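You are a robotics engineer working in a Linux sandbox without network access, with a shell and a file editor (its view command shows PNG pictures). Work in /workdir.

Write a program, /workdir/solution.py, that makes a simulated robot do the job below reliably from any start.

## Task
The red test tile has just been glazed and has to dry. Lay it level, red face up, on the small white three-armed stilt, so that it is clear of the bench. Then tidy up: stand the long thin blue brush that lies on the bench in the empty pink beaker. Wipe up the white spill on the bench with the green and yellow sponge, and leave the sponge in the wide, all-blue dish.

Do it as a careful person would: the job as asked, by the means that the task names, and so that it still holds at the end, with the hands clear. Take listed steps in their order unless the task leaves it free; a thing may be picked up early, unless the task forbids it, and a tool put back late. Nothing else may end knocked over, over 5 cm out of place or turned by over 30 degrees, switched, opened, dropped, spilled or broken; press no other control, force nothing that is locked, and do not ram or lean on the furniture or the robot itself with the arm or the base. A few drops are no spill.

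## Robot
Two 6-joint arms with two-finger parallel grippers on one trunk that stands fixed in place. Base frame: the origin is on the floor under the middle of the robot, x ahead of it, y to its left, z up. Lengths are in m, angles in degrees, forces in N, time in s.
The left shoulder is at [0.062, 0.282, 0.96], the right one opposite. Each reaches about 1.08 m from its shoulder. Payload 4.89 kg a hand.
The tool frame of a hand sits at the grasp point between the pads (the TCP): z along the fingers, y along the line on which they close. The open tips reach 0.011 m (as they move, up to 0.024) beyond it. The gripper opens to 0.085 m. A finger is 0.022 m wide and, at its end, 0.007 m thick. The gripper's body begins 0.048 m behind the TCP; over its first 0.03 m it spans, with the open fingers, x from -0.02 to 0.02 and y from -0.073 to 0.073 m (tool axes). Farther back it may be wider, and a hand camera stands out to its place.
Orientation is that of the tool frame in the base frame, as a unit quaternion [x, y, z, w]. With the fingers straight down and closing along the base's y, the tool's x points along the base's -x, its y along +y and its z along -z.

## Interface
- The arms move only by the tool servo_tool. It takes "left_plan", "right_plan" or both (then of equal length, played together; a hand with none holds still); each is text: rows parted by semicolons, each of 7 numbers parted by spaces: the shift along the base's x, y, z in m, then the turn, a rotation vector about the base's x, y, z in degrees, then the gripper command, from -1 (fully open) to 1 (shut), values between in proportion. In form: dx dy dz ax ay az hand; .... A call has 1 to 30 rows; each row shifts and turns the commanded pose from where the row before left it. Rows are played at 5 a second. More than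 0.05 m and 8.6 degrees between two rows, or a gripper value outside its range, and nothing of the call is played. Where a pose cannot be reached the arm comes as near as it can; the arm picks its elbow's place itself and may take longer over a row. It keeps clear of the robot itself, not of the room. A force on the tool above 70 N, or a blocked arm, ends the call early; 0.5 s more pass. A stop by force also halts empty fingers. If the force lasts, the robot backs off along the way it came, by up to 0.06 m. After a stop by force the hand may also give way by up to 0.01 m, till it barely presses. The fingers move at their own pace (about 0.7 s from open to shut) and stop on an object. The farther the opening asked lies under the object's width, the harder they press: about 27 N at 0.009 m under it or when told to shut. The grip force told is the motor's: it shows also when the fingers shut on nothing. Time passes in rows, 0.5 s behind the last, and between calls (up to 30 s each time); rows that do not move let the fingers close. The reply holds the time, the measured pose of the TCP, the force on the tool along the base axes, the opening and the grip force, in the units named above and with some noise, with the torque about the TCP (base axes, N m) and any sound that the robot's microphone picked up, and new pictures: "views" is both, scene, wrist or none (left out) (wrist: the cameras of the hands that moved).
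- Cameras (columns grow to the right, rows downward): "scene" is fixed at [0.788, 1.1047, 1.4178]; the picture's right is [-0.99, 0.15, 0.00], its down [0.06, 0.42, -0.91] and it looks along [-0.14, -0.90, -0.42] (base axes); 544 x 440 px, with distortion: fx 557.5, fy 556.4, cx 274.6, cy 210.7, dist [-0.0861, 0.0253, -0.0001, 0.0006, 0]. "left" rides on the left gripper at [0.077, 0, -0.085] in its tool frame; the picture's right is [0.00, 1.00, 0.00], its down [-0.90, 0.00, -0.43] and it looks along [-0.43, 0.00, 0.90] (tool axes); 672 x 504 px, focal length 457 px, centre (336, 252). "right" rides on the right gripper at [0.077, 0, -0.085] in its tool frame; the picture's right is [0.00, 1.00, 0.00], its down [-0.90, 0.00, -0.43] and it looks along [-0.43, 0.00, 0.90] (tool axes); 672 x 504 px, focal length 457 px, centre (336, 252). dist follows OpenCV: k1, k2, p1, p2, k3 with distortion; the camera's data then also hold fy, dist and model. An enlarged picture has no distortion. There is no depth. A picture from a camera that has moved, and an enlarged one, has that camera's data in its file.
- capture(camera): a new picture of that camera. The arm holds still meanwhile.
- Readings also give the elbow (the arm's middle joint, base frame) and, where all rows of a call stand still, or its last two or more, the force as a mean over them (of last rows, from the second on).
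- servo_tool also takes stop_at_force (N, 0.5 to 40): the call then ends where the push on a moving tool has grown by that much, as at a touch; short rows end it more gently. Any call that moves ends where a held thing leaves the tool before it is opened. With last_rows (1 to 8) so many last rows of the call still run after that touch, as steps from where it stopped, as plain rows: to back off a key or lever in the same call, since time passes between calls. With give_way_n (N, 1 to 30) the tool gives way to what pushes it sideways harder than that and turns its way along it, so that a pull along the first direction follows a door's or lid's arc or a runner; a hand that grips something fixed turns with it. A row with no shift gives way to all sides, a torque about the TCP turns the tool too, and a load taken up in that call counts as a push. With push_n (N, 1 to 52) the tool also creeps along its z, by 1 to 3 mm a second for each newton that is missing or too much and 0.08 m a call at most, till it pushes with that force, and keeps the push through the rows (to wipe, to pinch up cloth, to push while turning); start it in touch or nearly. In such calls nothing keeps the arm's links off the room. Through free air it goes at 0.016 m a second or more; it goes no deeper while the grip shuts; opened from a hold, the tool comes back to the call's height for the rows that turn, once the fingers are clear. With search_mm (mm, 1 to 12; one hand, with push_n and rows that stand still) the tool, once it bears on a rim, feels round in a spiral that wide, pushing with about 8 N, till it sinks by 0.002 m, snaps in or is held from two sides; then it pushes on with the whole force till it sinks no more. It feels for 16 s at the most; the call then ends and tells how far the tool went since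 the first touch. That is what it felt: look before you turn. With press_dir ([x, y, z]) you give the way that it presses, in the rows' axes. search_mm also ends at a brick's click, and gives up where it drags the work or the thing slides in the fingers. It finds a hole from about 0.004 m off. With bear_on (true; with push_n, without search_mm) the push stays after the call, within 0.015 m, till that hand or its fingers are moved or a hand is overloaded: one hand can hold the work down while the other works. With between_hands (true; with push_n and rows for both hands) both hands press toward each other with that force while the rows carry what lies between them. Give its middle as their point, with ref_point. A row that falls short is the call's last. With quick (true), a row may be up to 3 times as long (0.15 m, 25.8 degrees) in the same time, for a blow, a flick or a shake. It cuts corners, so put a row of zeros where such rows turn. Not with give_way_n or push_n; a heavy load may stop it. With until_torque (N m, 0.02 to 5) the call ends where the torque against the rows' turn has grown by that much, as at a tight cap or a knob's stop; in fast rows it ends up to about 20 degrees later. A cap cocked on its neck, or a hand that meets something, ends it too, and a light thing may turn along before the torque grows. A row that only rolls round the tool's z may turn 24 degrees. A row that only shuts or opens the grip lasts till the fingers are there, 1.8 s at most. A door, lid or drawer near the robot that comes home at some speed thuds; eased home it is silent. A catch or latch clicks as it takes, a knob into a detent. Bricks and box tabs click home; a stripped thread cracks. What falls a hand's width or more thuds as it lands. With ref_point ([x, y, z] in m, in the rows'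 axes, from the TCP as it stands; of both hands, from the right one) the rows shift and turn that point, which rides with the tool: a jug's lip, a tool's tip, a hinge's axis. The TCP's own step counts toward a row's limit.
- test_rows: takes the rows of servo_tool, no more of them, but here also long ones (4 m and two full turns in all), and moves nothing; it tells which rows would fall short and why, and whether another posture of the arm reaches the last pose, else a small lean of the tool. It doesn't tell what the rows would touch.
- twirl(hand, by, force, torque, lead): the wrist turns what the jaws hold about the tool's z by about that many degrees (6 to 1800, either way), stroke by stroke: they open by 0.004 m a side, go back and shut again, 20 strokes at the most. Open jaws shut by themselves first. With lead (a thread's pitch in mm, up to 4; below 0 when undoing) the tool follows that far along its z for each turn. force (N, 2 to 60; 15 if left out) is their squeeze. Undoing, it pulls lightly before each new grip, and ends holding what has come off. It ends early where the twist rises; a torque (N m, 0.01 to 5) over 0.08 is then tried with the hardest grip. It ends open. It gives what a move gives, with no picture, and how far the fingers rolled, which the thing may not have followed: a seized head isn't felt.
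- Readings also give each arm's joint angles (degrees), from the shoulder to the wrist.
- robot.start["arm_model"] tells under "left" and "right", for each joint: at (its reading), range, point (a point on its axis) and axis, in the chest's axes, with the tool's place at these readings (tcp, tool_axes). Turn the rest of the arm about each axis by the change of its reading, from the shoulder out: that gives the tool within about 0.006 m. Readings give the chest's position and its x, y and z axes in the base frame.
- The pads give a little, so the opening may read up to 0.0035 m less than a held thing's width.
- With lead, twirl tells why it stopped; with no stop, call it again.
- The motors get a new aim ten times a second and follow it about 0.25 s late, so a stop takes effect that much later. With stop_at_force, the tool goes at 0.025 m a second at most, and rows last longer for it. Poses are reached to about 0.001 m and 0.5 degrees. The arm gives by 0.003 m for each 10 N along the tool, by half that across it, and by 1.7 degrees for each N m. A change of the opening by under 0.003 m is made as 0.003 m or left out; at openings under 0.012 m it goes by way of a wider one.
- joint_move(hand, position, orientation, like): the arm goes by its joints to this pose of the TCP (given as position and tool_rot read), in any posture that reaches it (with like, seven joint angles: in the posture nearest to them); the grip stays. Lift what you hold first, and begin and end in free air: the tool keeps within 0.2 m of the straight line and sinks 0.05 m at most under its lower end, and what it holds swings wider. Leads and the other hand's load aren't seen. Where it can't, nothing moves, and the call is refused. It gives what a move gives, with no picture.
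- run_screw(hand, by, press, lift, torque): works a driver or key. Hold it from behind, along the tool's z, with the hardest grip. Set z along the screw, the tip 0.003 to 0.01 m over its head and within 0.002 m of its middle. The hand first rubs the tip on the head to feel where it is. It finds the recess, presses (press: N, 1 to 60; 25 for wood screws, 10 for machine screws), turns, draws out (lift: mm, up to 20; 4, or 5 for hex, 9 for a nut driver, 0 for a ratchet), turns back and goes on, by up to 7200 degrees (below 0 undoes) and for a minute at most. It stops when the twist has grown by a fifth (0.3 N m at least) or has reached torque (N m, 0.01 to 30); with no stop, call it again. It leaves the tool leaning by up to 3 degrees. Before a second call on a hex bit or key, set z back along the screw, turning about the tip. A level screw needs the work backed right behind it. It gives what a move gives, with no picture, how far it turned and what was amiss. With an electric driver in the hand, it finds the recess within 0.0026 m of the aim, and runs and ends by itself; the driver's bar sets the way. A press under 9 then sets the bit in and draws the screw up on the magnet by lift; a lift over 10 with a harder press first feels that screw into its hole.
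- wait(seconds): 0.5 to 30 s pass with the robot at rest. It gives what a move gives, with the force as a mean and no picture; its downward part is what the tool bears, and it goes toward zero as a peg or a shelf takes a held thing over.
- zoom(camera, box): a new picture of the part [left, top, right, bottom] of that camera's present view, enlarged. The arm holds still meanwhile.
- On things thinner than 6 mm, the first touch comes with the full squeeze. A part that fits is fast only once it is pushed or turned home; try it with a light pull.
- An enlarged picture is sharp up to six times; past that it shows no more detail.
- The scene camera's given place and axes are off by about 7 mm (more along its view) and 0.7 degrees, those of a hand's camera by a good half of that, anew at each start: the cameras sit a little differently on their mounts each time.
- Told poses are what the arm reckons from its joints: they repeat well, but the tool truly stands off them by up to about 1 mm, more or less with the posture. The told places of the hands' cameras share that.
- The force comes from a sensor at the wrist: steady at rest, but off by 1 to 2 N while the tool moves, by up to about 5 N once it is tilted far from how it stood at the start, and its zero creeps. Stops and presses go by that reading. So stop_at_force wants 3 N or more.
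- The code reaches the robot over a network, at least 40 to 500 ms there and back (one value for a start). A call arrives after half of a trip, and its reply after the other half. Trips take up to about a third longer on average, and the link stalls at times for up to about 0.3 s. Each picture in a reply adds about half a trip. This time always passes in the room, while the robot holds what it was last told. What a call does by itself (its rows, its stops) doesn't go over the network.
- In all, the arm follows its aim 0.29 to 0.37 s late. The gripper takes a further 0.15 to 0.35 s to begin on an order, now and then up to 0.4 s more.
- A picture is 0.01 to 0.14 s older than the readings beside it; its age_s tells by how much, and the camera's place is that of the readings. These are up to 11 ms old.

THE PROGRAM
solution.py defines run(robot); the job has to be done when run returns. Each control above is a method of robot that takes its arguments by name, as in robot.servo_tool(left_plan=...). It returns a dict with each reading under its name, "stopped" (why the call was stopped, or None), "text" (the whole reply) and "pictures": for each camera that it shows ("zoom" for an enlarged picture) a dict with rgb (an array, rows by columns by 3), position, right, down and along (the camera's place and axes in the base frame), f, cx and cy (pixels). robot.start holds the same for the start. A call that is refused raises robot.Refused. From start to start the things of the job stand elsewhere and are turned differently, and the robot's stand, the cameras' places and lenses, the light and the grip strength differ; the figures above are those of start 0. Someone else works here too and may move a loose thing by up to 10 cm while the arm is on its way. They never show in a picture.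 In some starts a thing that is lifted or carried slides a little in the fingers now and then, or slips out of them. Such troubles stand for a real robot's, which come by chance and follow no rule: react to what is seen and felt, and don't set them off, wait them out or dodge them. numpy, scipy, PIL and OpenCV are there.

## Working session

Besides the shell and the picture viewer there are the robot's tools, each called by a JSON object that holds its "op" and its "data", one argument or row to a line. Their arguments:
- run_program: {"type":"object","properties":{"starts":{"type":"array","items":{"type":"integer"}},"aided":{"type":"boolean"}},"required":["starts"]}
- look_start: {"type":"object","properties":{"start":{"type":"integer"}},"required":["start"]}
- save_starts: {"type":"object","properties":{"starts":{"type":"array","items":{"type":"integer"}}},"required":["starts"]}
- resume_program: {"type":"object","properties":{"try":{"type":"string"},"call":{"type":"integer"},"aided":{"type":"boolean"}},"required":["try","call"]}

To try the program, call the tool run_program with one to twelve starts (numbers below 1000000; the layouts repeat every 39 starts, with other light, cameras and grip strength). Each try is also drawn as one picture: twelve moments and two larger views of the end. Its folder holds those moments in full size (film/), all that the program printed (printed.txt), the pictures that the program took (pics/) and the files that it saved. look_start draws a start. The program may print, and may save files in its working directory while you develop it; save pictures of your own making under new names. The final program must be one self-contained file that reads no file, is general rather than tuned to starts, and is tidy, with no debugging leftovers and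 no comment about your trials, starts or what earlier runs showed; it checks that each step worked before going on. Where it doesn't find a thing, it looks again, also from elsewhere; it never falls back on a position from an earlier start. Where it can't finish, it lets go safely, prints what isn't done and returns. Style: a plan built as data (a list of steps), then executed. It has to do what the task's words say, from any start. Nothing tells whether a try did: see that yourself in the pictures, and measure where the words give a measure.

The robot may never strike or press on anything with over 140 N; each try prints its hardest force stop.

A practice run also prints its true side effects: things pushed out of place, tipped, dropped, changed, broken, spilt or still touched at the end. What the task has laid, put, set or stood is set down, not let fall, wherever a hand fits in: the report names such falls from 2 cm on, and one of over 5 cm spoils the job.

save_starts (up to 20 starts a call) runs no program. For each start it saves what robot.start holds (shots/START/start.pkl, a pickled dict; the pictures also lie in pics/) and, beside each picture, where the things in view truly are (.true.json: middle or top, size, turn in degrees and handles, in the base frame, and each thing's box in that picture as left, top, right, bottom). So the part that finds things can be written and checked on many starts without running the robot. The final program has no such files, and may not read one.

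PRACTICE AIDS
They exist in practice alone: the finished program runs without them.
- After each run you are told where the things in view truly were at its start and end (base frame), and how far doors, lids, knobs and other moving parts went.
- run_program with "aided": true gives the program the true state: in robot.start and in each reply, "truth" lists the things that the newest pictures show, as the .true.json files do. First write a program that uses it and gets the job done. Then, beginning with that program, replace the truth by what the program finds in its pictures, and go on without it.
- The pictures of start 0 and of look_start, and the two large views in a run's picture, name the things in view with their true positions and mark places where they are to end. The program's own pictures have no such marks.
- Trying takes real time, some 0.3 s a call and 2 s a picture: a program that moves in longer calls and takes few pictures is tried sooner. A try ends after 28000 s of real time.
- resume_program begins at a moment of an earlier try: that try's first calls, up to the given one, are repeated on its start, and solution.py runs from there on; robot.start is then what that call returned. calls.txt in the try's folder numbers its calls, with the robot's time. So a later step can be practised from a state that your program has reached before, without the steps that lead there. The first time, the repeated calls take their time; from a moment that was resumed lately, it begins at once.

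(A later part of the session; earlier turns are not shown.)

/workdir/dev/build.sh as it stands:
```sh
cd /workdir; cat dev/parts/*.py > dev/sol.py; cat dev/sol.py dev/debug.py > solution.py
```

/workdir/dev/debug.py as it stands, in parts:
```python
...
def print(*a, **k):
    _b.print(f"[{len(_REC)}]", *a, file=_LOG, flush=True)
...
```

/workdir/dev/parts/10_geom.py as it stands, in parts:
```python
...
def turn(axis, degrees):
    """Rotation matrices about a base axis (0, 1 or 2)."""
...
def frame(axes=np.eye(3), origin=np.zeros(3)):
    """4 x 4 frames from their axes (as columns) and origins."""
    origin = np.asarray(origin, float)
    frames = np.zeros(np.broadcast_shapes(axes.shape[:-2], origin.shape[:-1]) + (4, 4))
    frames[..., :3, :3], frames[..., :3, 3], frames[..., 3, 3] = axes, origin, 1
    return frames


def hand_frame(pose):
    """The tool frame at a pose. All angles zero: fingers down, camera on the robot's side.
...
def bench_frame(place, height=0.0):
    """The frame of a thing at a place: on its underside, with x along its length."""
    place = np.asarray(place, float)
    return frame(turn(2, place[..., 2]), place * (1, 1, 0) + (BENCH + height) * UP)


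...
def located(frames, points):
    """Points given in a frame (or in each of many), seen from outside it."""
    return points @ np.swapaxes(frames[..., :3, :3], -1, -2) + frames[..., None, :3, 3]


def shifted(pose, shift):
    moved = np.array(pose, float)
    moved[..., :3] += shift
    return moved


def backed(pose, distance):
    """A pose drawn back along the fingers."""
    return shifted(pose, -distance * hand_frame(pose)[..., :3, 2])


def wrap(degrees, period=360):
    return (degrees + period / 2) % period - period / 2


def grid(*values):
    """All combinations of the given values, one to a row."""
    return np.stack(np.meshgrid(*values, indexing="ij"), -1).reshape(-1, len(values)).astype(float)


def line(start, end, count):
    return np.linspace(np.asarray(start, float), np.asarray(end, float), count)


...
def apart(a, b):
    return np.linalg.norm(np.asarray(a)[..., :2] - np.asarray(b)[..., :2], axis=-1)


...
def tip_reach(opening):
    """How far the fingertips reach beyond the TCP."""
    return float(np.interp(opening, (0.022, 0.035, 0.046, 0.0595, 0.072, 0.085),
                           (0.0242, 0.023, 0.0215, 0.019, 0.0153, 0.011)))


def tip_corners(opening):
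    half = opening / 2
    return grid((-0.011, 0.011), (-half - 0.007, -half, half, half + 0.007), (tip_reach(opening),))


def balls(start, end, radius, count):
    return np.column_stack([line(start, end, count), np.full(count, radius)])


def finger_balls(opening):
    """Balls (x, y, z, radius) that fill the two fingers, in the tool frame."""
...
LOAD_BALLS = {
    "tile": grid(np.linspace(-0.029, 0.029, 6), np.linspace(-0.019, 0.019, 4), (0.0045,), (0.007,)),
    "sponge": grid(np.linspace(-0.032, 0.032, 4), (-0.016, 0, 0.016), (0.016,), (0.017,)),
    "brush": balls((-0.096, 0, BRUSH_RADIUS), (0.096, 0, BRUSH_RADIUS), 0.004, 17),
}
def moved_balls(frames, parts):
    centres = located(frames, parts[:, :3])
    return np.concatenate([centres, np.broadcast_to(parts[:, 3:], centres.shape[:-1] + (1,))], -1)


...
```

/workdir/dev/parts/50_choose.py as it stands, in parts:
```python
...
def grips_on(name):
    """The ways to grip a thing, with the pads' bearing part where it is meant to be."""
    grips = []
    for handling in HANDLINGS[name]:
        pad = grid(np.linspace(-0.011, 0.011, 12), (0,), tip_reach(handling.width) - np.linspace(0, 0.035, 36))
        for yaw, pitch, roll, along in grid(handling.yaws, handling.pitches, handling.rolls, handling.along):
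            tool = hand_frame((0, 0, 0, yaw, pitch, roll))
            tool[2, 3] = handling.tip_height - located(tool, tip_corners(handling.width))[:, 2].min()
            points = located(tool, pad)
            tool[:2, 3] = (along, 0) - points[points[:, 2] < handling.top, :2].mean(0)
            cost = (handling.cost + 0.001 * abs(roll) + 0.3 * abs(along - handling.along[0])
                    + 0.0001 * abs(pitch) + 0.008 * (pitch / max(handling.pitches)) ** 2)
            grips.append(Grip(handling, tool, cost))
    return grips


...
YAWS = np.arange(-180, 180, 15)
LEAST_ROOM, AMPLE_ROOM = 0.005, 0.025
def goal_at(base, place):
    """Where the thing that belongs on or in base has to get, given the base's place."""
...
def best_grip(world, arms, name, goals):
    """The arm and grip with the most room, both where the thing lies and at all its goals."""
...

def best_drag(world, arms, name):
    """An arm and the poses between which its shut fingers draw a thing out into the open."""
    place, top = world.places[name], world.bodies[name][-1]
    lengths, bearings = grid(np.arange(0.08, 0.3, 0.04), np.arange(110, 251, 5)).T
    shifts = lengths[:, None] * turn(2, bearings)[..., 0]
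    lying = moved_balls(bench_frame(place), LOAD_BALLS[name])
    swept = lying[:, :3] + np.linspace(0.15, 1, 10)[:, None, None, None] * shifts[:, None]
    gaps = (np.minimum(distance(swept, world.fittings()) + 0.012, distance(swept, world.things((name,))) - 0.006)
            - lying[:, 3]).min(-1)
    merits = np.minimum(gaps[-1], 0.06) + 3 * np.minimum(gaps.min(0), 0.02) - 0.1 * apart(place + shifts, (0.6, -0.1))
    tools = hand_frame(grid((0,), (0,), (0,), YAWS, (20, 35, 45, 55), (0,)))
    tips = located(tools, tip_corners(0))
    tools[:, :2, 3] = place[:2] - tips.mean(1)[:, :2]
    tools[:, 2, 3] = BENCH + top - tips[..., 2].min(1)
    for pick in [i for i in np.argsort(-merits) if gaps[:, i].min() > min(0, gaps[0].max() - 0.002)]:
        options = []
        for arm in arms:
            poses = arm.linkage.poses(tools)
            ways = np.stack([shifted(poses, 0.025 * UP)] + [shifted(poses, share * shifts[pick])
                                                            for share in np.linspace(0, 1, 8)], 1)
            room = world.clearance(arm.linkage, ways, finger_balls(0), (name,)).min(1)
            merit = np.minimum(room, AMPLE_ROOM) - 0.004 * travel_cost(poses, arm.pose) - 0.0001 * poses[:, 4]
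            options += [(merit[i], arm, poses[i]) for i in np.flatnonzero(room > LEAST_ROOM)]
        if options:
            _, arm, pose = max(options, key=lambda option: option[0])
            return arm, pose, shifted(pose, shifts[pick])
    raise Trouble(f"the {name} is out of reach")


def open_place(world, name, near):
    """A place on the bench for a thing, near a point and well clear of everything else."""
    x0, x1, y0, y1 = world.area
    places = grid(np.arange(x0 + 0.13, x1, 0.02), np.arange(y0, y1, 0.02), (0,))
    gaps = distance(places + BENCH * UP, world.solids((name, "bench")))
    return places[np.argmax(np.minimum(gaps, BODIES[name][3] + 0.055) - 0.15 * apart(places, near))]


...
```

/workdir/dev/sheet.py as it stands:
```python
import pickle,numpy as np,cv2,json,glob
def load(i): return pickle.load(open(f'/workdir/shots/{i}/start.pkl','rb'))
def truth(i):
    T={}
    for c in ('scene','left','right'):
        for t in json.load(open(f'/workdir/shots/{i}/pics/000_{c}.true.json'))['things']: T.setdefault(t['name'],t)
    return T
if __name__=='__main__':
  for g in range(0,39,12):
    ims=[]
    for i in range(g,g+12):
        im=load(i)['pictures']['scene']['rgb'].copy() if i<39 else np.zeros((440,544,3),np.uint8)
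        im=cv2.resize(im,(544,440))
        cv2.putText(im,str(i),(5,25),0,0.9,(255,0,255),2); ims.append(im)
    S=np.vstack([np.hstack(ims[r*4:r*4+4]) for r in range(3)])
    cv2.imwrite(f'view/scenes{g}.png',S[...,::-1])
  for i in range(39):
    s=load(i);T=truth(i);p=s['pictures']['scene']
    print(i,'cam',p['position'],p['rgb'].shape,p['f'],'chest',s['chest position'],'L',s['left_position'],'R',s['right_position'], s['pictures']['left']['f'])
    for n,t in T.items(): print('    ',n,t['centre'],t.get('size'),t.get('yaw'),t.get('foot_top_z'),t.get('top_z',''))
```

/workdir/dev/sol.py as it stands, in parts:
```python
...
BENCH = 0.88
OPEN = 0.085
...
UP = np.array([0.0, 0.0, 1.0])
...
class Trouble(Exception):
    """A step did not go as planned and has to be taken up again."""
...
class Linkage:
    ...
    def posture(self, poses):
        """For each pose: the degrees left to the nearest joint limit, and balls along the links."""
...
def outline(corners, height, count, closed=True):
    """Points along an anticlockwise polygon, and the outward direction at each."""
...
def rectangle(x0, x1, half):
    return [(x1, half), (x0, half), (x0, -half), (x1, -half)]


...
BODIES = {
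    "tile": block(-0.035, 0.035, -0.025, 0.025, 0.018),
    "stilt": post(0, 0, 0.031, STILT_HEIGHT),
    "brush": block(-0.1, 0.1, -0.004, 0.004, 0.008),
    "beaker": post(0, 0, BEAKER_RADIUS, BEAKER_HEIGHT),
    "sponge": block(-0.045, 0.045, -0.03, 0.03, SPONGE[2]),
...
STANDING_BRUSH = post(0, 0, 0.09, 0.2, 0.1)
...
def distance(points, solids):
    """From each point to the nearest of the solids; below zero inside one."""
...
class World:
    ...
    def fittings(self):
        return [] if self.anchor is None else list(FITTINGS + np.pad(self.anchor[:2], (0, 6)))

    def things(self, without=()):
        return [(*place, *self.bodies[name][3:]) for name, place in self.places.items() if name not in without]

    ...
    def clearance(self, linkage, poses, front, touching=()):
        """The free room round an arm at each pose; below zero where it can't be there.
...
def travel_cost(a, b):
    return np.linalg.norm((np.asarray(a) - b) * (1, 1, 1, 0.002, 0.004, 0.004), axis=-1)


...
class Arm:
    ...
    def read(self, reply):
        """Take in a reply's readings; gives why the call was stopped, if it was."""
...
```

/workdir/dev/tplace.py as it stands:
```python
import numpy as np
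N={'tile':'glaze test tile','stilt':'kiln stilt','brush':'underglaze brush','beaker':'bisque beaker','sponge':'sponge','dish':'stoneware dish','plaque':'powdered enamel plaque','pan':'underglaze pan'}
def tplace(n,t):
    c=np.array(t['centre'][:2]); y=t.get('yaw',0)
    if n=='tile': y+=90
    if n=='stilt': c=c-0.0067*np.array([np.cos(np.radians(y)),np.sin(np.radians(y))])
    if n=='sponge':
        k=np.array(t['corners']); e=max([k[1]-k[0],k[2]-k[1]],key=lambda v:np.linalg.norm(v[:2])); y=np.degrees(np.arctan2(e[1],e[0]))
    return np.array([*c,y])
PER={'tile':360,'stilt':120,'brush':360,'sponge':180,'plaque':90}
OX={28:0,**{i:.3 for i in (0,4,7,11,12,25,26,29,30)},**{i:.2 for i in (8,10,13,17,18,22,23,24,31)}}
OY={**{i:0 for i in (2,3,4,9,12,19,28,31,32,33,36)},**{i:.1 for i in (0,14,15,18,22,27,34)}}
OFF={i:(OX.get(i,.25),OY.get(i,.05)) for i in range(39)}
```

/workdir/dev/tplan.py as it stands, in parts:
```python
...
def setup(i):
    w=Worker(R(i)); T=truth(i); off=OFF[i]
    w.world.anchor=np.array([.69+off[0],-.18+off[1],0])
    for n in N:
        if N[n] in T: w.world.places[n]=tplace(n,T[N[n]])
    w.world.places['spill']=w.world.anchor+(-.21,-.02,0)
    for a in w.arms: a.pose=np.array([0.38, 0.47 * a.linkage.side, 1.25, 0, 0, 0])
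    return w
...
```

```bash
cd /workdir/dev; python3 - <<'EOF'
p='parts/50_choose.py'; s=open(p).read()
a=s.index('def best_drag('); b=s.index('def open_place(')
new='''def rough_holds(top):
    """Holds that do for drawing the sponge along the bench: tool frames in its frame, openings and costs.

    A pinch has its tips down at the bench, so that the sponge can't roll out under them.
    A hook reaches over the sponge with fingers that stay as they are.
    """
    body = [BODIES["sponge"]]
    skews, pitches, rolls, alongs, ends = grid(np.arange(-45, 46, 7.5), np.arange(-60, 61, 10), (0, -10, 10, -18, 18),
                                               (0, -0.01, 0.01, -0.02, 0.02), (0, 180)).T
    pinches = hand_frame(np.column_stack([np.zeros((len(skews), 3)), skews + ends, pitches, rolls]))
    tips = np.vstack([tip_corners(opening) for opening in (OPEN, 0.06, 0.04, 0.02)])
    pinches[:, 2, 3] = 0.002 - located(pinches, tips)[..., 2].min(1)
    pads = located(pinches, pad_points(0.03))
    bearing = pads[..., 2:] < top
    pinches[:, :2, 3] = alongs[:, None] * (1, 0) - (pads[..., :2] * bearing).sum(1) / bearing.sum(1)
    fingers = moved_balls(frame(origin=BENCH * UP) @ pinches, finger_balls(OPEN))
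    gaps = (distance(fingers[..., :3], body) - fingers[..., 3]).min(1)
    costs = (0.0001 * np.abs(skews) + 0.0005 * np.abs(rolls) + 0.0001 * np.abs(pitches) + 0.2 * np.abs(alongs)
             + np.maximum(0.003 - gaps, 0))
    yield pinches[gaps > -0.003], OPEN, 0.016, costs[gaps > -0.003]

    attitudes = grid(YAWS, (-55, -45, -35, -25, 25, 35, 45, 55), (0,))
    hooks = hand_frame(np.pad(attitudes, ((0, 0), (3, 0))))
    hooks[:, 2, 3] = 0.012 - located(hooks, tip_corners(0.015))[..., 2].min(1)
    headings = hooks[:, :3, 2] * (1, 1, 0) / np.abs(np.sin(np.radians(attitudes[:, 1:2])))
    for _ in range(60):
        fingers = moved_balls(frame(origin=BENCH * UP) @ hooks, finger_balls(0.015))
        touching = (distance(fingers[..., :3], body) - fingers[..., 3]).min(1) < 0.002
        hooks[touching, :3, 3] += 0.002 * headings[touching]
    yield hooks, 0.015, 0.015, 0.012 + 0.0001 * np.abs(attitudes[:, 1])


def ways_out(world, name):
    """Shifts that take a thing along the bench into the open, the best first."""
    place = world.places[name]
    lengths, bearings = grid(np.arange(0.12, 0.33, 0.04), np.arange(110, 251, 5)).T
    shifts = lengths[:, None] * turn(2, bearings)[..., 0]
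    lying = moved_balls(bench_frame(place), LOAD_BALLS[name])
    swept = lying[:, :3] + np.linspace(0.15, 1, 10)[:, None, None, None] * shifts[:, None]
    gaps = (np.minimum(distance(swept, world.fittings()) + 0.012, distance(swept, world.things((name,))) - 0.012)
            - lying[:, 3]).min(-1)
    merits = np.minimum(gaps[-1], 0.06) + 3 * np.minimum(gaps.min(0), 0.02) - 0.1 * apart(place + shifts, (0.6, -0.1))
    return [shifts[i] for i in np.argsort(-merits) if gaps[:, i].min() > min(0, gaps[0].max() - 0.004)]


def best_pull(world, arms, name):
    """An arm, its poses for drawing the sponge out (before, at and after the hold), and its two openings."""
    options = []
    for tools, opening, asked, costs in rough_holds(BODIES[name][-1]):
        front, hooked = finger_balls(opening), opening == asked
        for arm in arms:
            poses = arm.linkage.poses(world.frame(name) @ tools)
            entries = shifted(poses, 0.035 * UP) if hooked else backed(poses, 0.045 / -tools[:, 2, 2, None])
            room = world.clearance(arm.linkage, poses, front, (name, "bench", "spill"))
            for share in (0.5, 1):
                rows = room > LEAST_ROOM
                way = poses[rows] + share * (entries - poses)[rows]
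                room[rows] = np.minimum(room[rows], world.clearance(arm.linkage, way, front, (name, "bench", "spill")))
            merits = np.minimum(room, 0.015) - costs - 0.002 * travel_cost(poses, arm.pose)
            options += [(merits[i], arm, entries[i], poses[i], opening, asked) for i in np.flatnonzero(room > LEAST_ROOM)]
    shifts = ways_out(world, name)
    for _, arm, entry, pose, opening, asked in sorted(options, key=lambda option: -option[0])[:200]:
        heading = hand_frame(pose)[:2, 2]
        for shift in shifts:
            if opening == asked and shift[:2] @ heading > -0.9 * apart(shift, (0, 0)) * apart(heading, (0, 0)):
                continue
            way = line(pose, shifted(pose, shift), 12)
            if world.clearance(arm.linkage, way, finger_balls(opening), (name, "bench", "spill")).min() > LEAST_ROOM:
                return arm, (entry, pose, way[-1]), (opening, asked)
    raise Trouble(f"the {name} is out of reach")


'''
s=s[:a]+new+s[b:]
s=s.replace('''        pad = grid(np.linspace(-0.011, 0.011, 12), (0,), tip_reach(handling.width) - np.linspace(0, 0.035, 36))
''','''        pad = pad_points(handling.width)
''')
open(p,'w').write(s)
p='parts/10_geom.py'; s=open(p).read()
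s=s.replace('''def balls(start''','''def pad_points(opening):
    """Points over a finger's pad, brought to the middle plane of the hand."""
    return grid(np.linspace(-0.011, 0.011, 12), (0,), tip_reach(opening) - np.linspace(0, 0.035, 36))


def balls(start''')
open(p,'w').write(s)
EOF
sh build.sh
cat > tpull.py <<'EOF'
from tplan import *
for i in (map(int,sys.argv[1:]) if sys.argv[1:] else range(39)):
    w=setup(i); W=w.world; t=time.time()
    W.places['tile']=W.places['stilt']; W.places['brush']=W.places['beaker']; W.bodies['brush']=STANDING_BRUSH
    G=[goal_at(b,W.places[b]) for b in ('spill','dish')]
    out=f"{i:2d} {(W.places['sponge']-W.anchor).round(3).tolist()}"
    c=best_grip(W,w.arms,'sponge',G)
    if c and i not in(0,35): continue
    goal=goal_at("bench", open_place(W,'sponge',(0.6,W.places['dish'][1]/3))); c=best_grip(W,w.arms,'sponge',[goal])
    out+=' relay' if c else ' -----'
    try:
        a,(e,p,q),(o,k)=best_pull(W,w.arms,'sponge')
        out+=f" {a.name[0]} {'hook' if o==k else 'pinch'} at {(1000*(p[:2]-W.places['sponge'][:2])).round().tolist()} skew {wrap(p[3]-W.places['sponge'][2],180):.0f} att {p[3:].round().tolist()} shift {(q-p)[:2].round(2).tolist()} room {1000*W.clearance(a.linkage,line(e,p,4),finger_balls(o),('sponge','bench','spill')).min():.0f}"
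    except Trouble as e: out+=' NONE'
    print(out,'%.1fs'%(time.time()-t))
EOF
python3 tpull.py
```

```text
 0 [-0.043, 0.216, 142.237] relay l pinch at [-1.0, 0.0] skew 22 att [-15.0, 10.0, 0.0] shift [-0.32, 0.0] room 16 0.9s
 1 [-0.033, 0.123, 120.854] relay l pinch at [-1.0, 2.0] skew 0 att [-59.0, 20.0, 0.0] shift [-0.15, 0.05] room 36 0.9s
 6 [0.029, 0.139, -173.589] ----- l pinch at [-6.0, 0.0] skew -23 att [-16.0, 40.0, 10.0] shift [-0.32, 0.0] room 10 0.6s
 7 [0.035, 0.139, -177.455] ----- l pinch at [-6.0, 0.0] skew -22 att [-20.0, 40.0, 10.0] shift [-0.24, 0.0] room 12 0.4s
10 [-0.048, 0.241, 98.31] ----- l pinch at [-4.0, -1.0] skew 0 att [-82.0, 0.0, 18.0] shift [-0.29, -0.14] room 14 1.1s
14 [0.042, 0.136, 130.05] relay l pinch at [-4.0, 1.0] skew -0 att [-50.0, 20.0, 10.0] shift [-0.2, 0.02] room 19 0.5s
16 [-0.045, 0.096, -113.114] ----- l pinch at [0.0, 4.0] skew 22 att [89.0, -30.0, 0.0] shift [-0.28, 0.05] room 17 0.7s
18 [0.04, 0.135, 110.854] ----- l pinch at [-2.0, 2.0] skew 15 att [-54.0, 20.0, 0.0] shift [-0.32, 0.0] room 15 0.6s
19 [0.098, 0.136, 152.865] ----- r pinch at [-16.0, 5.0] skew 0 att [-27.0, 40.0, 18.0] shift [-0.28, 0.02] room 14 0.4s
21 [-0.001, 0.117, -160.56] ----- r pinch at [-22.0, -6.0] skew -30 att [-11.0, 20.0, 0.0] shift [-0.32, 0.0] room 18 0.6s
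23 [0.015, 0.125, -174.226] ----- r pinch at [-23.0, -1.0] skew -22 att [-17.0, 20.0, 0.0] shift [-0.2, 0.02] room 16 0.7s
25 [0.017, 0.141, 99.673] ----- l pinch at [-6.0, 3.0] skew 15 att [-65.0, 30.0, 18.0] shift [-0.32, 0.0] room 19 0.5s
26 [0.01, 0.147, 165.809] ----- l pinch at [-7.0, -2.0] skew 0 att [-14.0, 40.0, 18.0] shift [-0.32, 0.0] room 17 0.5s
27 [0.087, 0.153, -131.845] ----- l pinch at [-20.0, -15.0] skew -15 att [33.0, 30.0, -18.0] shift [-0.32, 0.0] room 7 0.4s
28 [0.162, 0.157, -149.146] ----- l pinch at [-23.0, -11.0] skew -38 att [-7.0, 50.0, 10.0] shift [-0.28, 0.0] room 7 0.7s
35 [-0.039, 0.288, 170.433] relay l pinch at [0.0, 0.0] skew 0 att [-10.0, 0.0, 0.0] shift [-0.28, -0.16] room 15 0.9s
37 [0.091, 0.145, -156.297] ----- r pinch at [-26.0, -7.0] skew -8 att [16.0, 40.0, -18.0] shift [-0.2, 0.0] room 7 0.4s
38 [0.033, 0.138, 100.934] ----- r pinch at [-5.0, -2.0] skew -38 att [63.0, 20.0, -18.0] shift [-0.32, 0.0] room 17 0.4s
```

```bash
cd /workdir/dev; cat > tpull2.py <<'EOF'
from tplan import *
import sol
rng=np.random.default_rng(1); orig=sol.rough_holds; H=list(orig(.032))
n=0
while n<40:
    w=setup(int(rng.choice([6,7,19,27,28,37,38,18]))); W=w.world
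    W.places['tile']=W.places['stilt']; W.places['brush']=W.places['beaker']; W.bodies['brush']=STANDING_BRUSH
    p=np.array([rng.uniform(.02,.19),rng.uniform(.11,.17),rng.uniform(0,180)])
    W.places['sponge']=W.anchor+p
    pts=located(bench_frame(W.places['sponge']),outline(rectangle(-.045,.045,.03),.003,20)[0]); F=W.fittings()
    if distance(pts,[F[0],F[1],F[12],F[13]]).min()<0: continue
    n+=1; out=f'{p.round(2).tolist()} {W.anchor[:2].tolist()}'
    for k in (0,1):
        sol.rough_holds=lambda top:[H[k]]
        try:
            a,(e,q,r),(o,_)=sol.best_pull(W,w.arms,'sponge'); out+=f" | {a.name[0]} {q[3:].round().tolist()} room {1000*W.clearance(a.linkage,line(e,q,4),finger_balls(o),('sponge','bench','spill')).min():.0f}"
        except Trouble: out+=' | NONE'
    print(out)
EOF
python3 tpull2.py | sort
```

```text
[0.02, 0.14, 174.89] [0.94, -0.13] | r [-28.0, 30.0, 10.0] room 13 | NONE
[0.03, 0.14, 82.68] [0.94, -0.13] | r [68.0, 20.0, -18.0] room 18 | NONE
[0.03, 0.15, 153.47] [0.8899999999999999, -0.07999999999999999] | l [-49.0, 10.0, 10.0] room 13 | l [-12.0, 35.0, 0.0] room 14
[0.03, 0.16, 29.61] [0.94, -0.13] | r [52.0, 20.0, -10.0] room 14 | NONE
[0.06, 0.13, 13.17] [0.94, -0.18] | r [-9.0, 40.0, -18.0] room 7 | NONE
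[0.06, 0.16, 38.1] [0.8899999999999999, -0.07999999999999999] | l [-119.0, -10.0, 10.0] room 14 | l [-22.0, 35.0, 0.0] room 15
[0.06, 0.16, 70.21] [0.94, -0.13] | l [-72.0, 30.0, 18.0] room 15 | NONE
[0.06, 0.16, 91.71] [0.99, -0.13] | NONE | NONE
[0.07, 0.13, 169.37] [0.8899999999999999, -0.07999999999999999] | l [-33.0, 20.0, 0.0] room 10 | l [-161.0, -45.0, 0.0] room 8
[0.07, 0.14, 148.99] [0.69, -0.18] | l [-31.0, 20.0, 0.0] room 9 | l [29.0, 45.0, 0.0] room 9
[0.07, 0.14, 174.9] [0.94, -0.13] | l [-13.0, 40.0, 10.0] room 8 | NONE
[0.07, 0.15, 79.7] [0.69, -0.18] | l [-93.0, -10.0, 18.0] room 14 | l [-25.0, 35.0, 0.0] room 14
[0.08, 0.14, 119.7] [0.94, -0.18] | r [-30.0, 40.0, 18.0] room 11 | NONE
[0.08, 0.14, 66.19] [0.94, -0.07999999999999999] | l [29.0, 30.0, -18.0] room 8 | NONE
[0.09, 0.13, 152.46] [0.94, -0.13] | r [-20.0, 50.0, 10.0] room 6 | NONE
[0.1, 0.16, 76.09] [0.8899999999999999, -0.07999999999999999] | l [121.0, -20.0, -18.0] room 10 | NONE
[0.1, 0.17, 173.1] [0.94, -0.13] | NONE | NONE
[0.11, 0.12, 173.69] [0.8899999999999999, -0.07999999999999999] | l [-36.0, 30.0, 0.0] room 7 | NONE
[0.11, 0.12, 179.31] [0.94, -0.18] | NONE | NONE
[0.11, 0.16, 26.63] [0.69, -0.18] | l [-123.0, -20.0, 18.0] room 10 | NONE
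[0.11, 0.16, 53.1] [0.94, -0.13] | NONE | NONE
[0.12, 0.13, 142.5] [0.94, -0.18] | r [-15.0, 50.0, 18.0] room 11 | NONE
[0.12, 0.16, 130.77] [0.69, -0.18] | l [-27.0, 30.0, 18.0] room 10 | NONE
[0.13, 0.15, 93.87] [0.8899999999999999, -0.07999999999999999] | l [-41.0, 30.0, 18.0] room 11 | NONE
[0.13, 0.16, 110.34] [0.99, -0.13] | NONE | NONE
[0.13, 0.16, 173.46] [0.94, -0.13] | NONE | NONE
[0.14, 0.14, 49.84] [0.94, -0.18] | NONE | NONE
[0.14, 0.15, 77.62] [0.94, -0.13] | NONE | NONE
[0.14, 0.16, 34.49] [0.69, -0.18] | l [-138.0, -30.0, 18.0] room 7 | NONE
[0.15, 0.15, 23.16] [0.8899999999999999, -0.07999999999999999] | l [-22.0, 40.0, 18.0] room 12 | NONE
[0.15, 0.16, 107.46] [0.8899999999999999, -0.07999999999999999] | NONE | NONE
[0.16, 0.12, 14.68] [0.94, -0.13] | NONE | NONE
[0.16, 0.15, 65.29] [0.99, -0.13] | NONE | NONE
[0.17, 0.15, 108.33] [0.69, -0.18] | NONE | NONE
[0.17, 0.15, 145.85] [0.94, -0.07999999999999999] | NONE | NONE
[0.18, 0.12, 170.76] [0.94, -0.07999999999999999] | NONE | NONE
[0.18, 0.14, 20.86] [0.94, -0.13] | NONE | NONE
[0.18, 0.15, 90.06] [0.94, -0.13] | NONE | NONE
[0.19, 0.13, 152.83] [0.99, -0.13] | NONE | NONE
[0.19, 0.16, 64.76] [0.8899999999999999, -0.07999999999999999] | NONE | NONE
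```

```bash
cd /workdir/dev; python3 - <<'EOF'
p='parts/50_choose.py'; s=open(p).read()
a=s.index('def rough_holds('); b=s.index('def open_place(')
new='''def pinches_on(name):
    """Rough holds that do for drawing a soft thing along the bench: tool frames in its frame, and their costs.

    The tips are down at the bench, so that the thing can't roll out under them.
    """
    skews, pitches, rolls, alongs, asides, ends = grid(
        np.arange(-45, 46, 7.5), np.arange(-60, 61, 7.5), np.arange(-18, 19, 6),
        (0, -0.01, 0.01, -0.02, 0.02), (0, -0.007, 0.007), (0, 180)).T
    tools = hand_frame(np.column_stack([np.zeros((len(skews), 3)), skews + ends, pitches, rolls]))
    tips = np.vstack([tip_corners(opening) for opening in (OPEN, 0.06, 0.04, 0.02)])
    tools[:, 2, 3] = 0.002 - located(tools, tips)[..., 2].min(1)
    pads = located(tools, pad_points(0.03)[::7])
    bearing = pads[..., 2:] < BODIES[name][-1]
    tools[:, :2, 3] = np.column_stack([alongs, asides]) - (pads[..., :2] * bearing).sum(1) / bearing.sum(1)
    fingers = moved_balls(frame(origin=BENCH * UP) @ tools, finger_balls(OPEN))
    gaps = (distance(fingers[..., :3], [BODIES[name]]) - fingers[..., 3]).min(1)
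    costs = (0.0001 * (np.abs(skews) + np.abs(pitches)) + 0.0003 * np.abs(rolls)
             + 0.2 * (np.abs(alongs) + np.abs(asides)) + np.maximum(0.003 - gaps, 0))
    return tools[gaps > -0.002], costs[gaps > -0.002]


def ways_out(world, name):
    """Shifts that take a thing along the bench into the open, the best first."""
    place = world.places[name]
    lengths, bearings = grid(np.arange(0.12, 0.33, 0.04), np.arange(110, 251, 5)).T
    shifts = lengths[:, None] * turn(2, bearings)[..., 0]
    lying = moved_balls(bench_frame(place), LOAD_BALLS[name])
    swept = lying[:, :3] + np.linspace(0.15, 1, 10)[:, None, None, None] * shifts[:, None]
    gaps = (np.minimum(distance(swept, world.fittings()) + 0.012, distance(swept, world.things((name,))) - 0.012)
            - lying[:, 3]).min(-1)
    merits = np.minimum(gaps[-1], 0.06) + 3 * np.minimum(gaps.min(0), 0.02) - 0.1 * apart(place + shifts, (0.6, -0.1))
    return [shifts[i] for i in np.argsort(-merits) if gaps[:, i].min() > min(0, gaps[0].max() - 0.004)]


def best_pull(world, arms, name):
    """An arm and its poses for drawing a soft thing out: before the pinch, at it and at the end."""
    def room_at(arm, poses):
        return world.clearance(arm.linkage, poses, finger_balls(OPEN), (name, "bench", "spill"))

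    tools, costs = pinches_on(name)
    options = []
    for arm in arms:
        poses = arm.linkage.poses(world.frame(name) @ tools)
        entries = backed(poses, 0.04 / -tools[:, 2, 2, None])
        room = np.full(len(poses), 0.018)
        for share in (0, 0.5, 1):
            rows = room > LEAST_ROOM
            room[rows] = np.minimum(room[rows], room_at(arm, (poses + share * (entries - poses))[rows]))
        merits = 2 * room - costs - 0.002 * travel_cost(poses, arm.pose)
        options += [(merits[i], room[i], arm, entries[i], poses[i]) for i in np.flatnonzero(room > LEAST_ROOM)]
    shifts = ways_out(world, name)
    for _, room, arm, entry, pose in sorted(options, key=lambda option: -option[0])[:100]:
        for shift in shifts:
            if room_at(arm, line(pose, shifted(pose, shift), 16)).min() > max(0.75 * room, LEAST_ROOM):
                return arm, entry, pose, shifted(pose, shift)
    raise Trouble(f"the {name} is out of reach")


'''
s=s[:a]+new+s[b:]
open(p,'w').write(s)
s=open('tpull.py').read()
s=s.replace("a,(e,p,q),(o,k)=best_pull(W,w.arms,'sponge')","a,e,p,q=best_pull(W,w.arms,'sponge'); o,k=OPEN,0")
s=s.replace("    except Trouble","""        b=np.vstack([a.linkage.posture(p[None])[1][0],moved_balls(hand_frame(p),finger_balls(OPEN))]); F=W.fittings()
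        D=np.array([distance(b[:,:3],[f])-b[:,3] for f in F]); out+=f" slack {a.linkage.posture(p[None])[0][0]:.0f} "+' '.join(f'{k}:{D[k].argmin()}={1000*D[k].min():.0f}' for k in np.argsort(D.min(1))[:3])
    except Trouble""")
open('tpull.py','w').write(s)
EOF
sh build.sh; python3 tpull.py
```

```text
 0 [-0.043, 0.216, 142.237] relay l pinch at [-9.0, 7.0] skew 15 att [-23.0, 7.0, 0.0] shift [-0.32, 0.0] room 18 slack 12 11:55=18 12:55=35 15:35=44 2.3s
 1 [-0.033, 0.123, 120.854] relay l pinch at [-1.0, 2.0] skew 0 att [-59.0, 15.0, 0.0] shift [-0.15, 0.05] room 24 slack 9 11:64=37 1:34=38 12:67=43 3.5s
 6 [0.029, 0.139, -173.589] ----- l pinch at [-23.0, -1.0] skew 38 att [44.0, 7.0, -18.0] shift [-0.32, 0.0] room 20 slack 8 11:55=20 1:48=22 0:44=34 1.6s
 7 [0.035, 0.139, -177.455] ----- l pinch at [-27.0, 0.0] skew -45 att [138.0, -30.0, -18.0] shift [-0.24, 0.0] room 22 slack 10 0:63=22 11:36=25 15:40=28 0.9s
10 [-0.048, 0.241, 98.31] ----- l pinch at [-11.0, -1.0] skew 0 att [-82.0, 0.0, 18.0] shift [-0.29, -0.14] room 19 slack 56 11:55=19 12:55=21 15:59=35 4.1s
14 [0.042, 0.136, 130.05] relay l pinch at [-4.0, 1.0] skew -0 att [-50.0, 23.0, 12.0] shift [-0.2, 0.02] room 19 slack 16 0:36=19 15:69=24 11:63=25 1.3s
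16 [-0.045, 0.096, -113.114] ----- l pinch at [-1.0, 3.0] skew 15 att [82.0, -22.0, -6.0] shift [-0.28, 0.05] room 18 slack 8 1:44=18 0:36=20 2:44=46 2.4s
18 [0.04, 0.135, 110.854] ----- l pinch at [-1.0, 2.0] skew 15 att [-54.0, 15.0, 0.0] shift [-0.32, 0.0] room 18 slack 13 15:70=22 11:63=22 0:36=23 1.8s
19 [0.098, 0.136, 152.865] ----- r pinch at [-25.0, 9.0] skew 0 att [153.0, -38.0, -18.0] shift [-0.28, 0.02] room 12 slack 8 15:42=12 1:67=17 0:63=18 0.7s
21 [-0.001, 0.117, -160.56] ----- r pinch at [-21.0, -6.0] skew -30 att [-11.0, 15.0, 0.0] shift [-0.32, 0.0] room 18 slack 7 1:36=18 0:36=24 11:63=35 1.7s
23 [0.015, 0.125, -174.226] ----- r pinch at [-22.0, -1.0] skew -30 att [-24.0, 15.0, 0.0] shift [-0.2, 0.02] room 21 slack 17 1:36=21 0:36=21 11:63=22 2.3s
25 [0.017, 0.141, 99.673] ----- l pinch at [-6.0, 3.0] skew 15 att [-65.0, 30.0, 18.0] shift [-0.32, 0.0] room 19 slack 9 15:69=20 11:63=32 0:36=40 0.8s
26 [0.01, 0.147, 165.809] ----- l pinch at [-6.0, -1.0] skew -15 att [-29.0, 30.0, 18.0] shift [-0.32, 0.0] room 19 slack 8 11:63=19 0:36=22 12:63=25 1.3s
27 [0.087, 0.153, -131.845] ----- l pinch at [-25.0, -11.0] skew -8 att [41.0, 30.0, -18.0] shift [-0.32, 0.0] room 8 slack 6 1:51=9 11:55=9 12:59=22 0.7s
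28 [0.162, 0.157, -149.146] ----- l pinch at [-28.0, -6.0] skew -45 att [-14.0, 45.0, 18.0] shift [-0.28, -0.02] room 8 slack 33 15:68=8 13:63=10 11:31=14 2.5s
35 [-0.039, 0.288, 170.433] relay l pinch at [-0.0, 0.0] skew 7 att [-2.0, 0.0, 0.0] shift [-0.28, -0.16] room 18 slack 16 15:35=18 11:55=21 16:35=29 2.7s
37 [0.091, 0.145, -156.297] ----- r pinch at [-29.0, -2.0] skew -45 att [159.0, -45.0, -18.0] shift [-0.2, -0.02] room 13 slack 8 1:67=13 15:41=13 0:63=16 0.8s
38 [0.033, 0.138, 100.934] ----- r pinch at [-14.0, 6.0] skew -38 att [63.0, 23.0, -18.0] shift [-0.32, 0.0] room 21 slack 16 1:51=21 11:55=21 2:31=40 0.9s
```

```bash
cd /workdir/dev; wc -l parts/*; cat build.sh exp.sh debug.py; cat parts/00_head.py parts/10_geom.py
```

```text
   34 parts/00_head.py
  208 parts/10_geom.py
  286 parts/20_vision.py
  152 parts/30_world.py
   90 parts/40_arm.py
  238 parts/50_choose.py
  436 parts/60_worker.py
 1444 total
cd /workdir; cat dev/parts/*.py > dev/sol.py; cat dev/sol.py dev/debug.py > solution.py
cd /workdir; cat dev/parts/*.py > dev/sol.py; cat dev/sol.py dev/layouts.py dev/$1 dev/debug.py > solution.py


# ---- development wrapper
import pickle as _pickle, time as _time, traceback as _tb, builtins as _b
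_LOG = open("log.txt", "w")
_REC = []
def print(*a, **k):
    _b.print(f"[{len(_REC)}]", *a, file=_LOG, flush=True)
class _Spy:
    def __init__(s, r): s.r, s.start, s.Refused = r, r.start, r.Refused
    def __getattr__(s, n):
        f = getattr(s.r, n)
        def g(**k):
            rep = f(**k)
            import sys
            fr, st = sys._getframe(1), []
            while fr and fr.f_code.co_name != 'run':
                st.append(fr.f_code.co_name); fr = fr.f_back
            w = _W[0] if _W else None
            info = dict(stack=st[::-1])
            if w and n == 'capture':
                a = w.left if k['camera'] == 'left' else w.right
                info.update(frame=a.frame, err=a.mount_error, width=a.width, load=a.load and (a.load.name, a.load.frame.copy()), places=dict(w.world.places), anchor=w.world.anchor)
            rr = {kk: v for kk, v in rep.items() if kk not in ('text', 'pictures')}
            if n == 'capture':
                p = dict(rep['pictures'][k['camera']]); p['rgb'] = cv2.imencode('.png', p['rgb'])[1]; rr['picture'] = p
            if w: info['loads'] = [a.load and (a.load.name, a.load.frame.copy()) for a in w.arms]
            _REC.append((n, k, rr, info))
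            if rep.get('stopped') and 'as was asked' not in rep['stopped']: print('STOPPED', rep['stopped'], st[::-1])
            if 'sound' in rep.get('text', ''): print('SOUND', [l for l in rep['text'].split('\n') if 'sound' in l])
            return rep
        return g
_W = []
_init = Worker.__init__
def _init2(self, robot): _init(self, robot); _W[:] = [self]
Worker.__init__ = _init2
_run = run
def run(robot):
    t = _time.time(); c = _time.process_time()
    try:
        _run(_Spy(robot))
    except Exception:
        print(_tb.format_exc()); _b.print(_tb.format_exc().splitlines()[-1])
    finally:
        print('calls', len(_REC), 'pics', sum(r[0] == 'capture' for r in _REC), 'real %.0f cpu %.0f' % (_time.time() - t, _time.process_time() - c), 'clock', [r[2].get('clock') for r in _REC if 'clock' in r[2]][-1:])
        _pickle.dump(_REC, open('rec.pkl', 'wb'))
"""Tile onto the stilt, brush into the beaker, spill wiped up, sponge into the dish.

Everything is found in the pictures of the hand cameras. Moves are planned against a
model of the arms and of the bench machines, and contacts are made by touch.
Lengths are in m and angles in degrees. A hand pose is (x, y, z, yaw, pitch, roll); a
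place on the bench is (x, y, yaw).
"""
from copy import copy
from dataclasses import dataclass

import cv2
import numpy as np
from scipy import ndimage
from scipy.sparse.csgraph import dijkstra
from scipy.spatial.transform import Rotation

BENCH = 0.88
OPEN = 0.085
CAMERA_AT = np.array([0.077, 0.0, -0.085])
CAMERA_AXES = np.array([(0.0, 1.0, 0.0), (-0.903, 0.0, -0.429), (-0.429, 0.0, 0.903)]).T
UP = np.array([0.0, 0.0, 1.0])

TILE = (0.070, 0.050, 0.009)
SPONGE = (0.090, 0.060, 0.032)
STILT_HEIGHT = 0.008
BRUSH_LENGTH, BRUSH_RADIUS = 0.200, 0.0035
BEAKER_RADIUS, BEAKER_HEIGHT, BEAKER_FLOOR = 0.0435, 0.104, 0.008
DISH_RADIUS, DISH_HEIGHT, DISH_FLOOR = 0.072, 0.030, 0.010


class Trouble(Exception):
    """A step did not go as planned and has to be taken up again."""


# ---------------------------------------------------------------- geometry

def turn(axis, degrees):
    """Rotation matrices about a base axis (0, 1 or 2)."""
    angle = np.radians(np.asarray(degrees, float))
    i, j = (axis + 1) % 3, (axis + 2) % 3
    matrix = np.zeros(angle.shape + (3, 3))
    matrix[..., axis, axis] = 1
    matrix[..., i, i] = matrix[..., j, j] = np.cos(angle)
    matrix[..., j, i] = np.sin(angle)
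    matrix[..., i, j] = -np.sin(angle)
    return matrix


def frame(axes=np.eye(3), origin=np.zeros(3)):
    """4 x 4 frames from their axes (as columns) and origins."""
    origin = np.asarray(origin, float)
    frames = np.zeros(np.broadcast_shapes(axes.shape[:-2], origin.shape[:-1]) + (4, 4))
    frames[..., :3, :3], frames[..., :3, 3], frames[..., 3, 3] = axes, origin, 1
    return frames


def hand_frame(pose):
    """The tool frame at a pose. All angles zero: fingers down, camera on the robot's side.

    A positive pitch swings the fingers away from the camera's side; roll leans them about
    the level line that yaw points along.
    """
    pose = np.asarray(pose, float)
    return frame(turn(2, pose[..., 3]) @ turn(0, pose[..., 5]) @ turn(1, 180 - pose[..., 4]), pose[..., :3])


def pose_of(frames):
    angles = (np.arctan2(-frames[..., 0, 1], frames[..., 1, 1]),
              np.arctan2(-frames[..., 2, 0], -frames[..., 2, 2]),
              np.arcsin(np.clip(frames[..., 2, 1], -1, 1)))
    return np.concatenate([frames[..., :3, 3], np.degrees(np.stack(angles, -1))], -1)


def bench_frame(place, height=0.0):
    """The frame of a thing at a place: on its underside, with x along its length."""
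    place = np.asarray(place, float)
    return frame(turn(2, place[..., 2]), place * (1, 1, 0) + (BENCH + height) * UP)


def place_of(frames):
    yaw = np.degrees(np.arctan2(frames[..., 1, 0], frames[..., 0, 0]))
    return np.stack([frames[..., 0, 3], frames[..., 1, 3], yaw], -1)


def located(frames, points):
    """Points given in a frame (or in each of many), seen from outside it."""
    return points @ np.swapaxes(frames[..., :3, :3], -1, -2) + frames[..., None, :3, 3]


def shifted(pose, shift):
    moved = np.array(pose, float)
    moved[..., :3] += shift
    return moved


def backed(pose, distance):
    """A pose drawn back along the fingers."""
    return shifted(pose, -distance * hand_frame(pose)[..., :3, 2])


def wrap(degrees, period=360):
    return (degrees + period / 2) % period - period / 2


def grid(*values):
    """All combinations of the given values, one to a row."""
    return np.stack(np.meshgrid(*values, indexing="ij"), -1).reshape(-1, len(values)).astype(float)


def line(start, end, count):
    return np.linspace(np.asarray(start, float), np.asarray(end, float), count)


def dot(a, b):
    return np.sum(a * b, -1)


def apart(a, b):
    return np.linalg.norm(np.asarray(a)[..., :2] - np.asarray(b)[..., :2], axis=-1)


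def climb(score, start, step, rounds=6):
    """Pattern search for the best score near start; score takes many rows at once."""
    best, step = np.array(start, float), np.array(step, float)
    moves = grid(*[(0, -1, 1) if size else (0,) for size in step])
    for _ in range(rounds):
        for _ in range(8):
            scores = score(best + moves * step)
            pick = int(np.argmax(scores))
            best = best + moves[pick] * step
            if pick == 0:
                break
        step = step / 2
    return best, float(scores[pick])


# ---------------------------------------------------------------- the shape of hands and arms

def tip_reach(opening):
    """How far the fingertips reach beyond the TCP."""
    return float(np.interp(opening, (0.022, 0.035, 0.046, 0.0595, 0.072, 0.085),
                           (0.0242, 0.023, 0.0215, 0.019, 0.0153, 0.011)))


def tip_corners(opening):
    half = opening / 2
    return grid((-0.011, 0.011), (-half - 0.007, -half, half, half + 0.007), (tip_reach(opening),))


def pad_points(opening):
    """Points over a finger's pad, brought to the middle plane of the hand."""
    return grid(np.linspace(-0.011, 0.011, 12), (0,), tip_reach(opening) - np.linspace(0, 0.035, 36))


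def balls(start, end, radius, count):
    return np.column_stack([line(start, end, count), np.full(count, radius)])


def finger_balls(opening):
    """Balls (x, y, z, radius) that fill the two fingers, in the tool frame."""
    half, tip, share = opening / 2, tip_reach(opening), opening / OPEN
    elbow = (half + 0.020, tip - 0.048)
    knuckle = (0.051 + 0.011 * share ** 0.5, -0.060 - 0.026 * share)
    parts = []
    for side in (-1, 1):
        for x in (-0.006, 0.006):
            parts.append(balls((x, side * (half + 0.004), tip - 0.005),
                               (x, side * (half + 0.006), tip - 0.033), 0.0055, 4))
            parts.append(balls((x, side * elbow[0], elbow[1]),
                               (x, side * knuckle[0], knuckle[1]), 0.013, 4))
        parts.append(balls((0, side * (half + 0.006), tip - 0.052), (0, side * 0.02, -0.075), 0.018, 3))
    return np.vstack(parts)


BODY_BALLS = np.vstack([
    balls((0, -0.012, -0.072), (0, 0.012, -0.072), 0.024, 2),
    balls((0, 0, -0.120), (0, 0, -0.272), 0.041, 7),
    balls((0.079, 0, -0.100), (0.079, 0, -0.100), 0.021, 1),
    balls((0.045, 0, -0.118), (0.062, 0, -0.110), 0.012, 2),
    balls((-0.044, -0.01, -0.094), (-0.044, 0.01, -0.094), 0.018, 2),
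])

LOAD_BALLS = {
    "tile": grid(np.linspace(-0.029, 0.029, 6), np.linspace(-0.019, 0.019, 4), (0.0045,), (0.007,)),
    "sponge": grid(np.linspace(-0.032, 0.032, 4), (-0.016, 0, 0.016), (0.016,), (0.017,)),
    "brush": balls((-0.096, 0, BRUSH_RADIUS), (0.096, 0, BRUSH_RADIUS), 0.004, 17),
}


def moved_balls(frames, parts):
    centres = located(frames, parts[:, :3])
    return np.concatenate([centres, np.broadcast_to(parts[:, 3:], centres.shape[:-1] + (1,))], -1)


class Linkage:
    """The kinematics of one arm (side 1 is left, -1 right), elbow up."""
    UPPER, FORE, SIDESTEP, WRIST, HAND = 0.425, 0.392, 0.134, 0.100, 0.242

    def __init__(self, side):
        self.side, self.base = side, np.array([0.06, 0.42 * side, 0.96])

    def swing(self, frames):
        """The arm's heading, and how far ahead of and above the shoulder the wrist is."""
        x, y, z = np.moveaxis(frames[..., :3, 3] - self.HAND * frames[..., :3, 2] - self.base, -1, 0)
        ahead = np.sqrt(np.maximum(x * x + y * y - self.SIDESTEP ** 2, 1e-6))
        return np.degrees(np.arctan2(y, x) + self.side * np.arctan2(self.SIDESTEP, ahead)), ahead, z

    def poses(self, frames):
        """Poses of tool frames, with the yaw counted so that the last joint is in its range."""
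        poses, heading = pose_of(frames), self.swing(frames)[0]
        poses[..., 3] = heading + wrap(poses[..., 3] - heading)
        return poses

    def posture(self, poses):
        """For each pose: the degrees left to the nearest joint limit, and balls along the links."""
        frames = hand_frame(poses)
        tool_x, tool_z = frames[:, :3, 0], frames[:, :3, 2]
        heading, ahead, height = self.swing(frames)
        out, across, _ = np.moveaxis(turn(2, heading), -1, 0)
        tilt = np.arctan2(-dot(tool_z, out), -tool_z[:, 2])
        wrist_axis = np.cos(tilt)[:, None] * out - np.sin(tilt)[:, None] * UP
        ahead, height = ahead - self.WRIST * np.cos(tilt), height + self.WRIST * np.sin(tilt)
        cosine = (ahead ** 2 + height ** 2 - self.UPPER ** 2 - self.FORE ** 2) / (2 * self.UPPER * self.FORE)
        bend = np.arccos(np.clip(cosine, -1, 1))
        rise = np.arctan2(height, ahead) + np.arctan2(self.FORE * np.sin(bend), self.UPPER + self.FORE * np.cos(bend))
        twist = np.degrees(np.arctan2(dot(tool_x, np.cross(tool_z, wrist_axis)), -dot(tool_x, wrist_axis)))
        twist = poses[:, 3] - heading + wrap(twist - poses[:, 3] + heading)
        nod = 90 + np.degrees(bend - rise - tilt)
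        slack = np.min([np.degrees(bend) - 12, 145 - np.degrees(bend), 168 - np.abs(twist), nod + 45, 200 - nod,
                        65 - np.degrees(np.abs(np.arcsin(dot(tool_z, across)))), 80 - np.abs(heading)], 0)
        elbow = self.base + self.UPPER * (np.cos(rise)[:, None] * out + np.sin(rise)[:, None] * UP)
        wrist = self.base + ahead[:, None] * out + height[:, None] * UP
        inward = -self.side * across
        corner = wrist + self.SIDESTEP * inward
        links = [(elbow - 0.02 * inward, elbow + 0.15 * inward, 0.062, 3), (elbow, wrist, 0.048, 9),
                 (wrist, wrist, 0.07, 1), (wrist - 0.03 * inward, corner, 0.048, 5),
                 (corner - 0.03 * wrist_axis, corner + self.WRIST * wrist_axis, 0.043, 4)]
        parts = [np.dstack([np.linspace(start, end, count, axis=1), np.full((len(poses), count), radius)])
                 for start, end, radius, count in links]
        return slack, np.concatenate(parts + [moved_balls(frames, BODY_BALLS)], 1)
```

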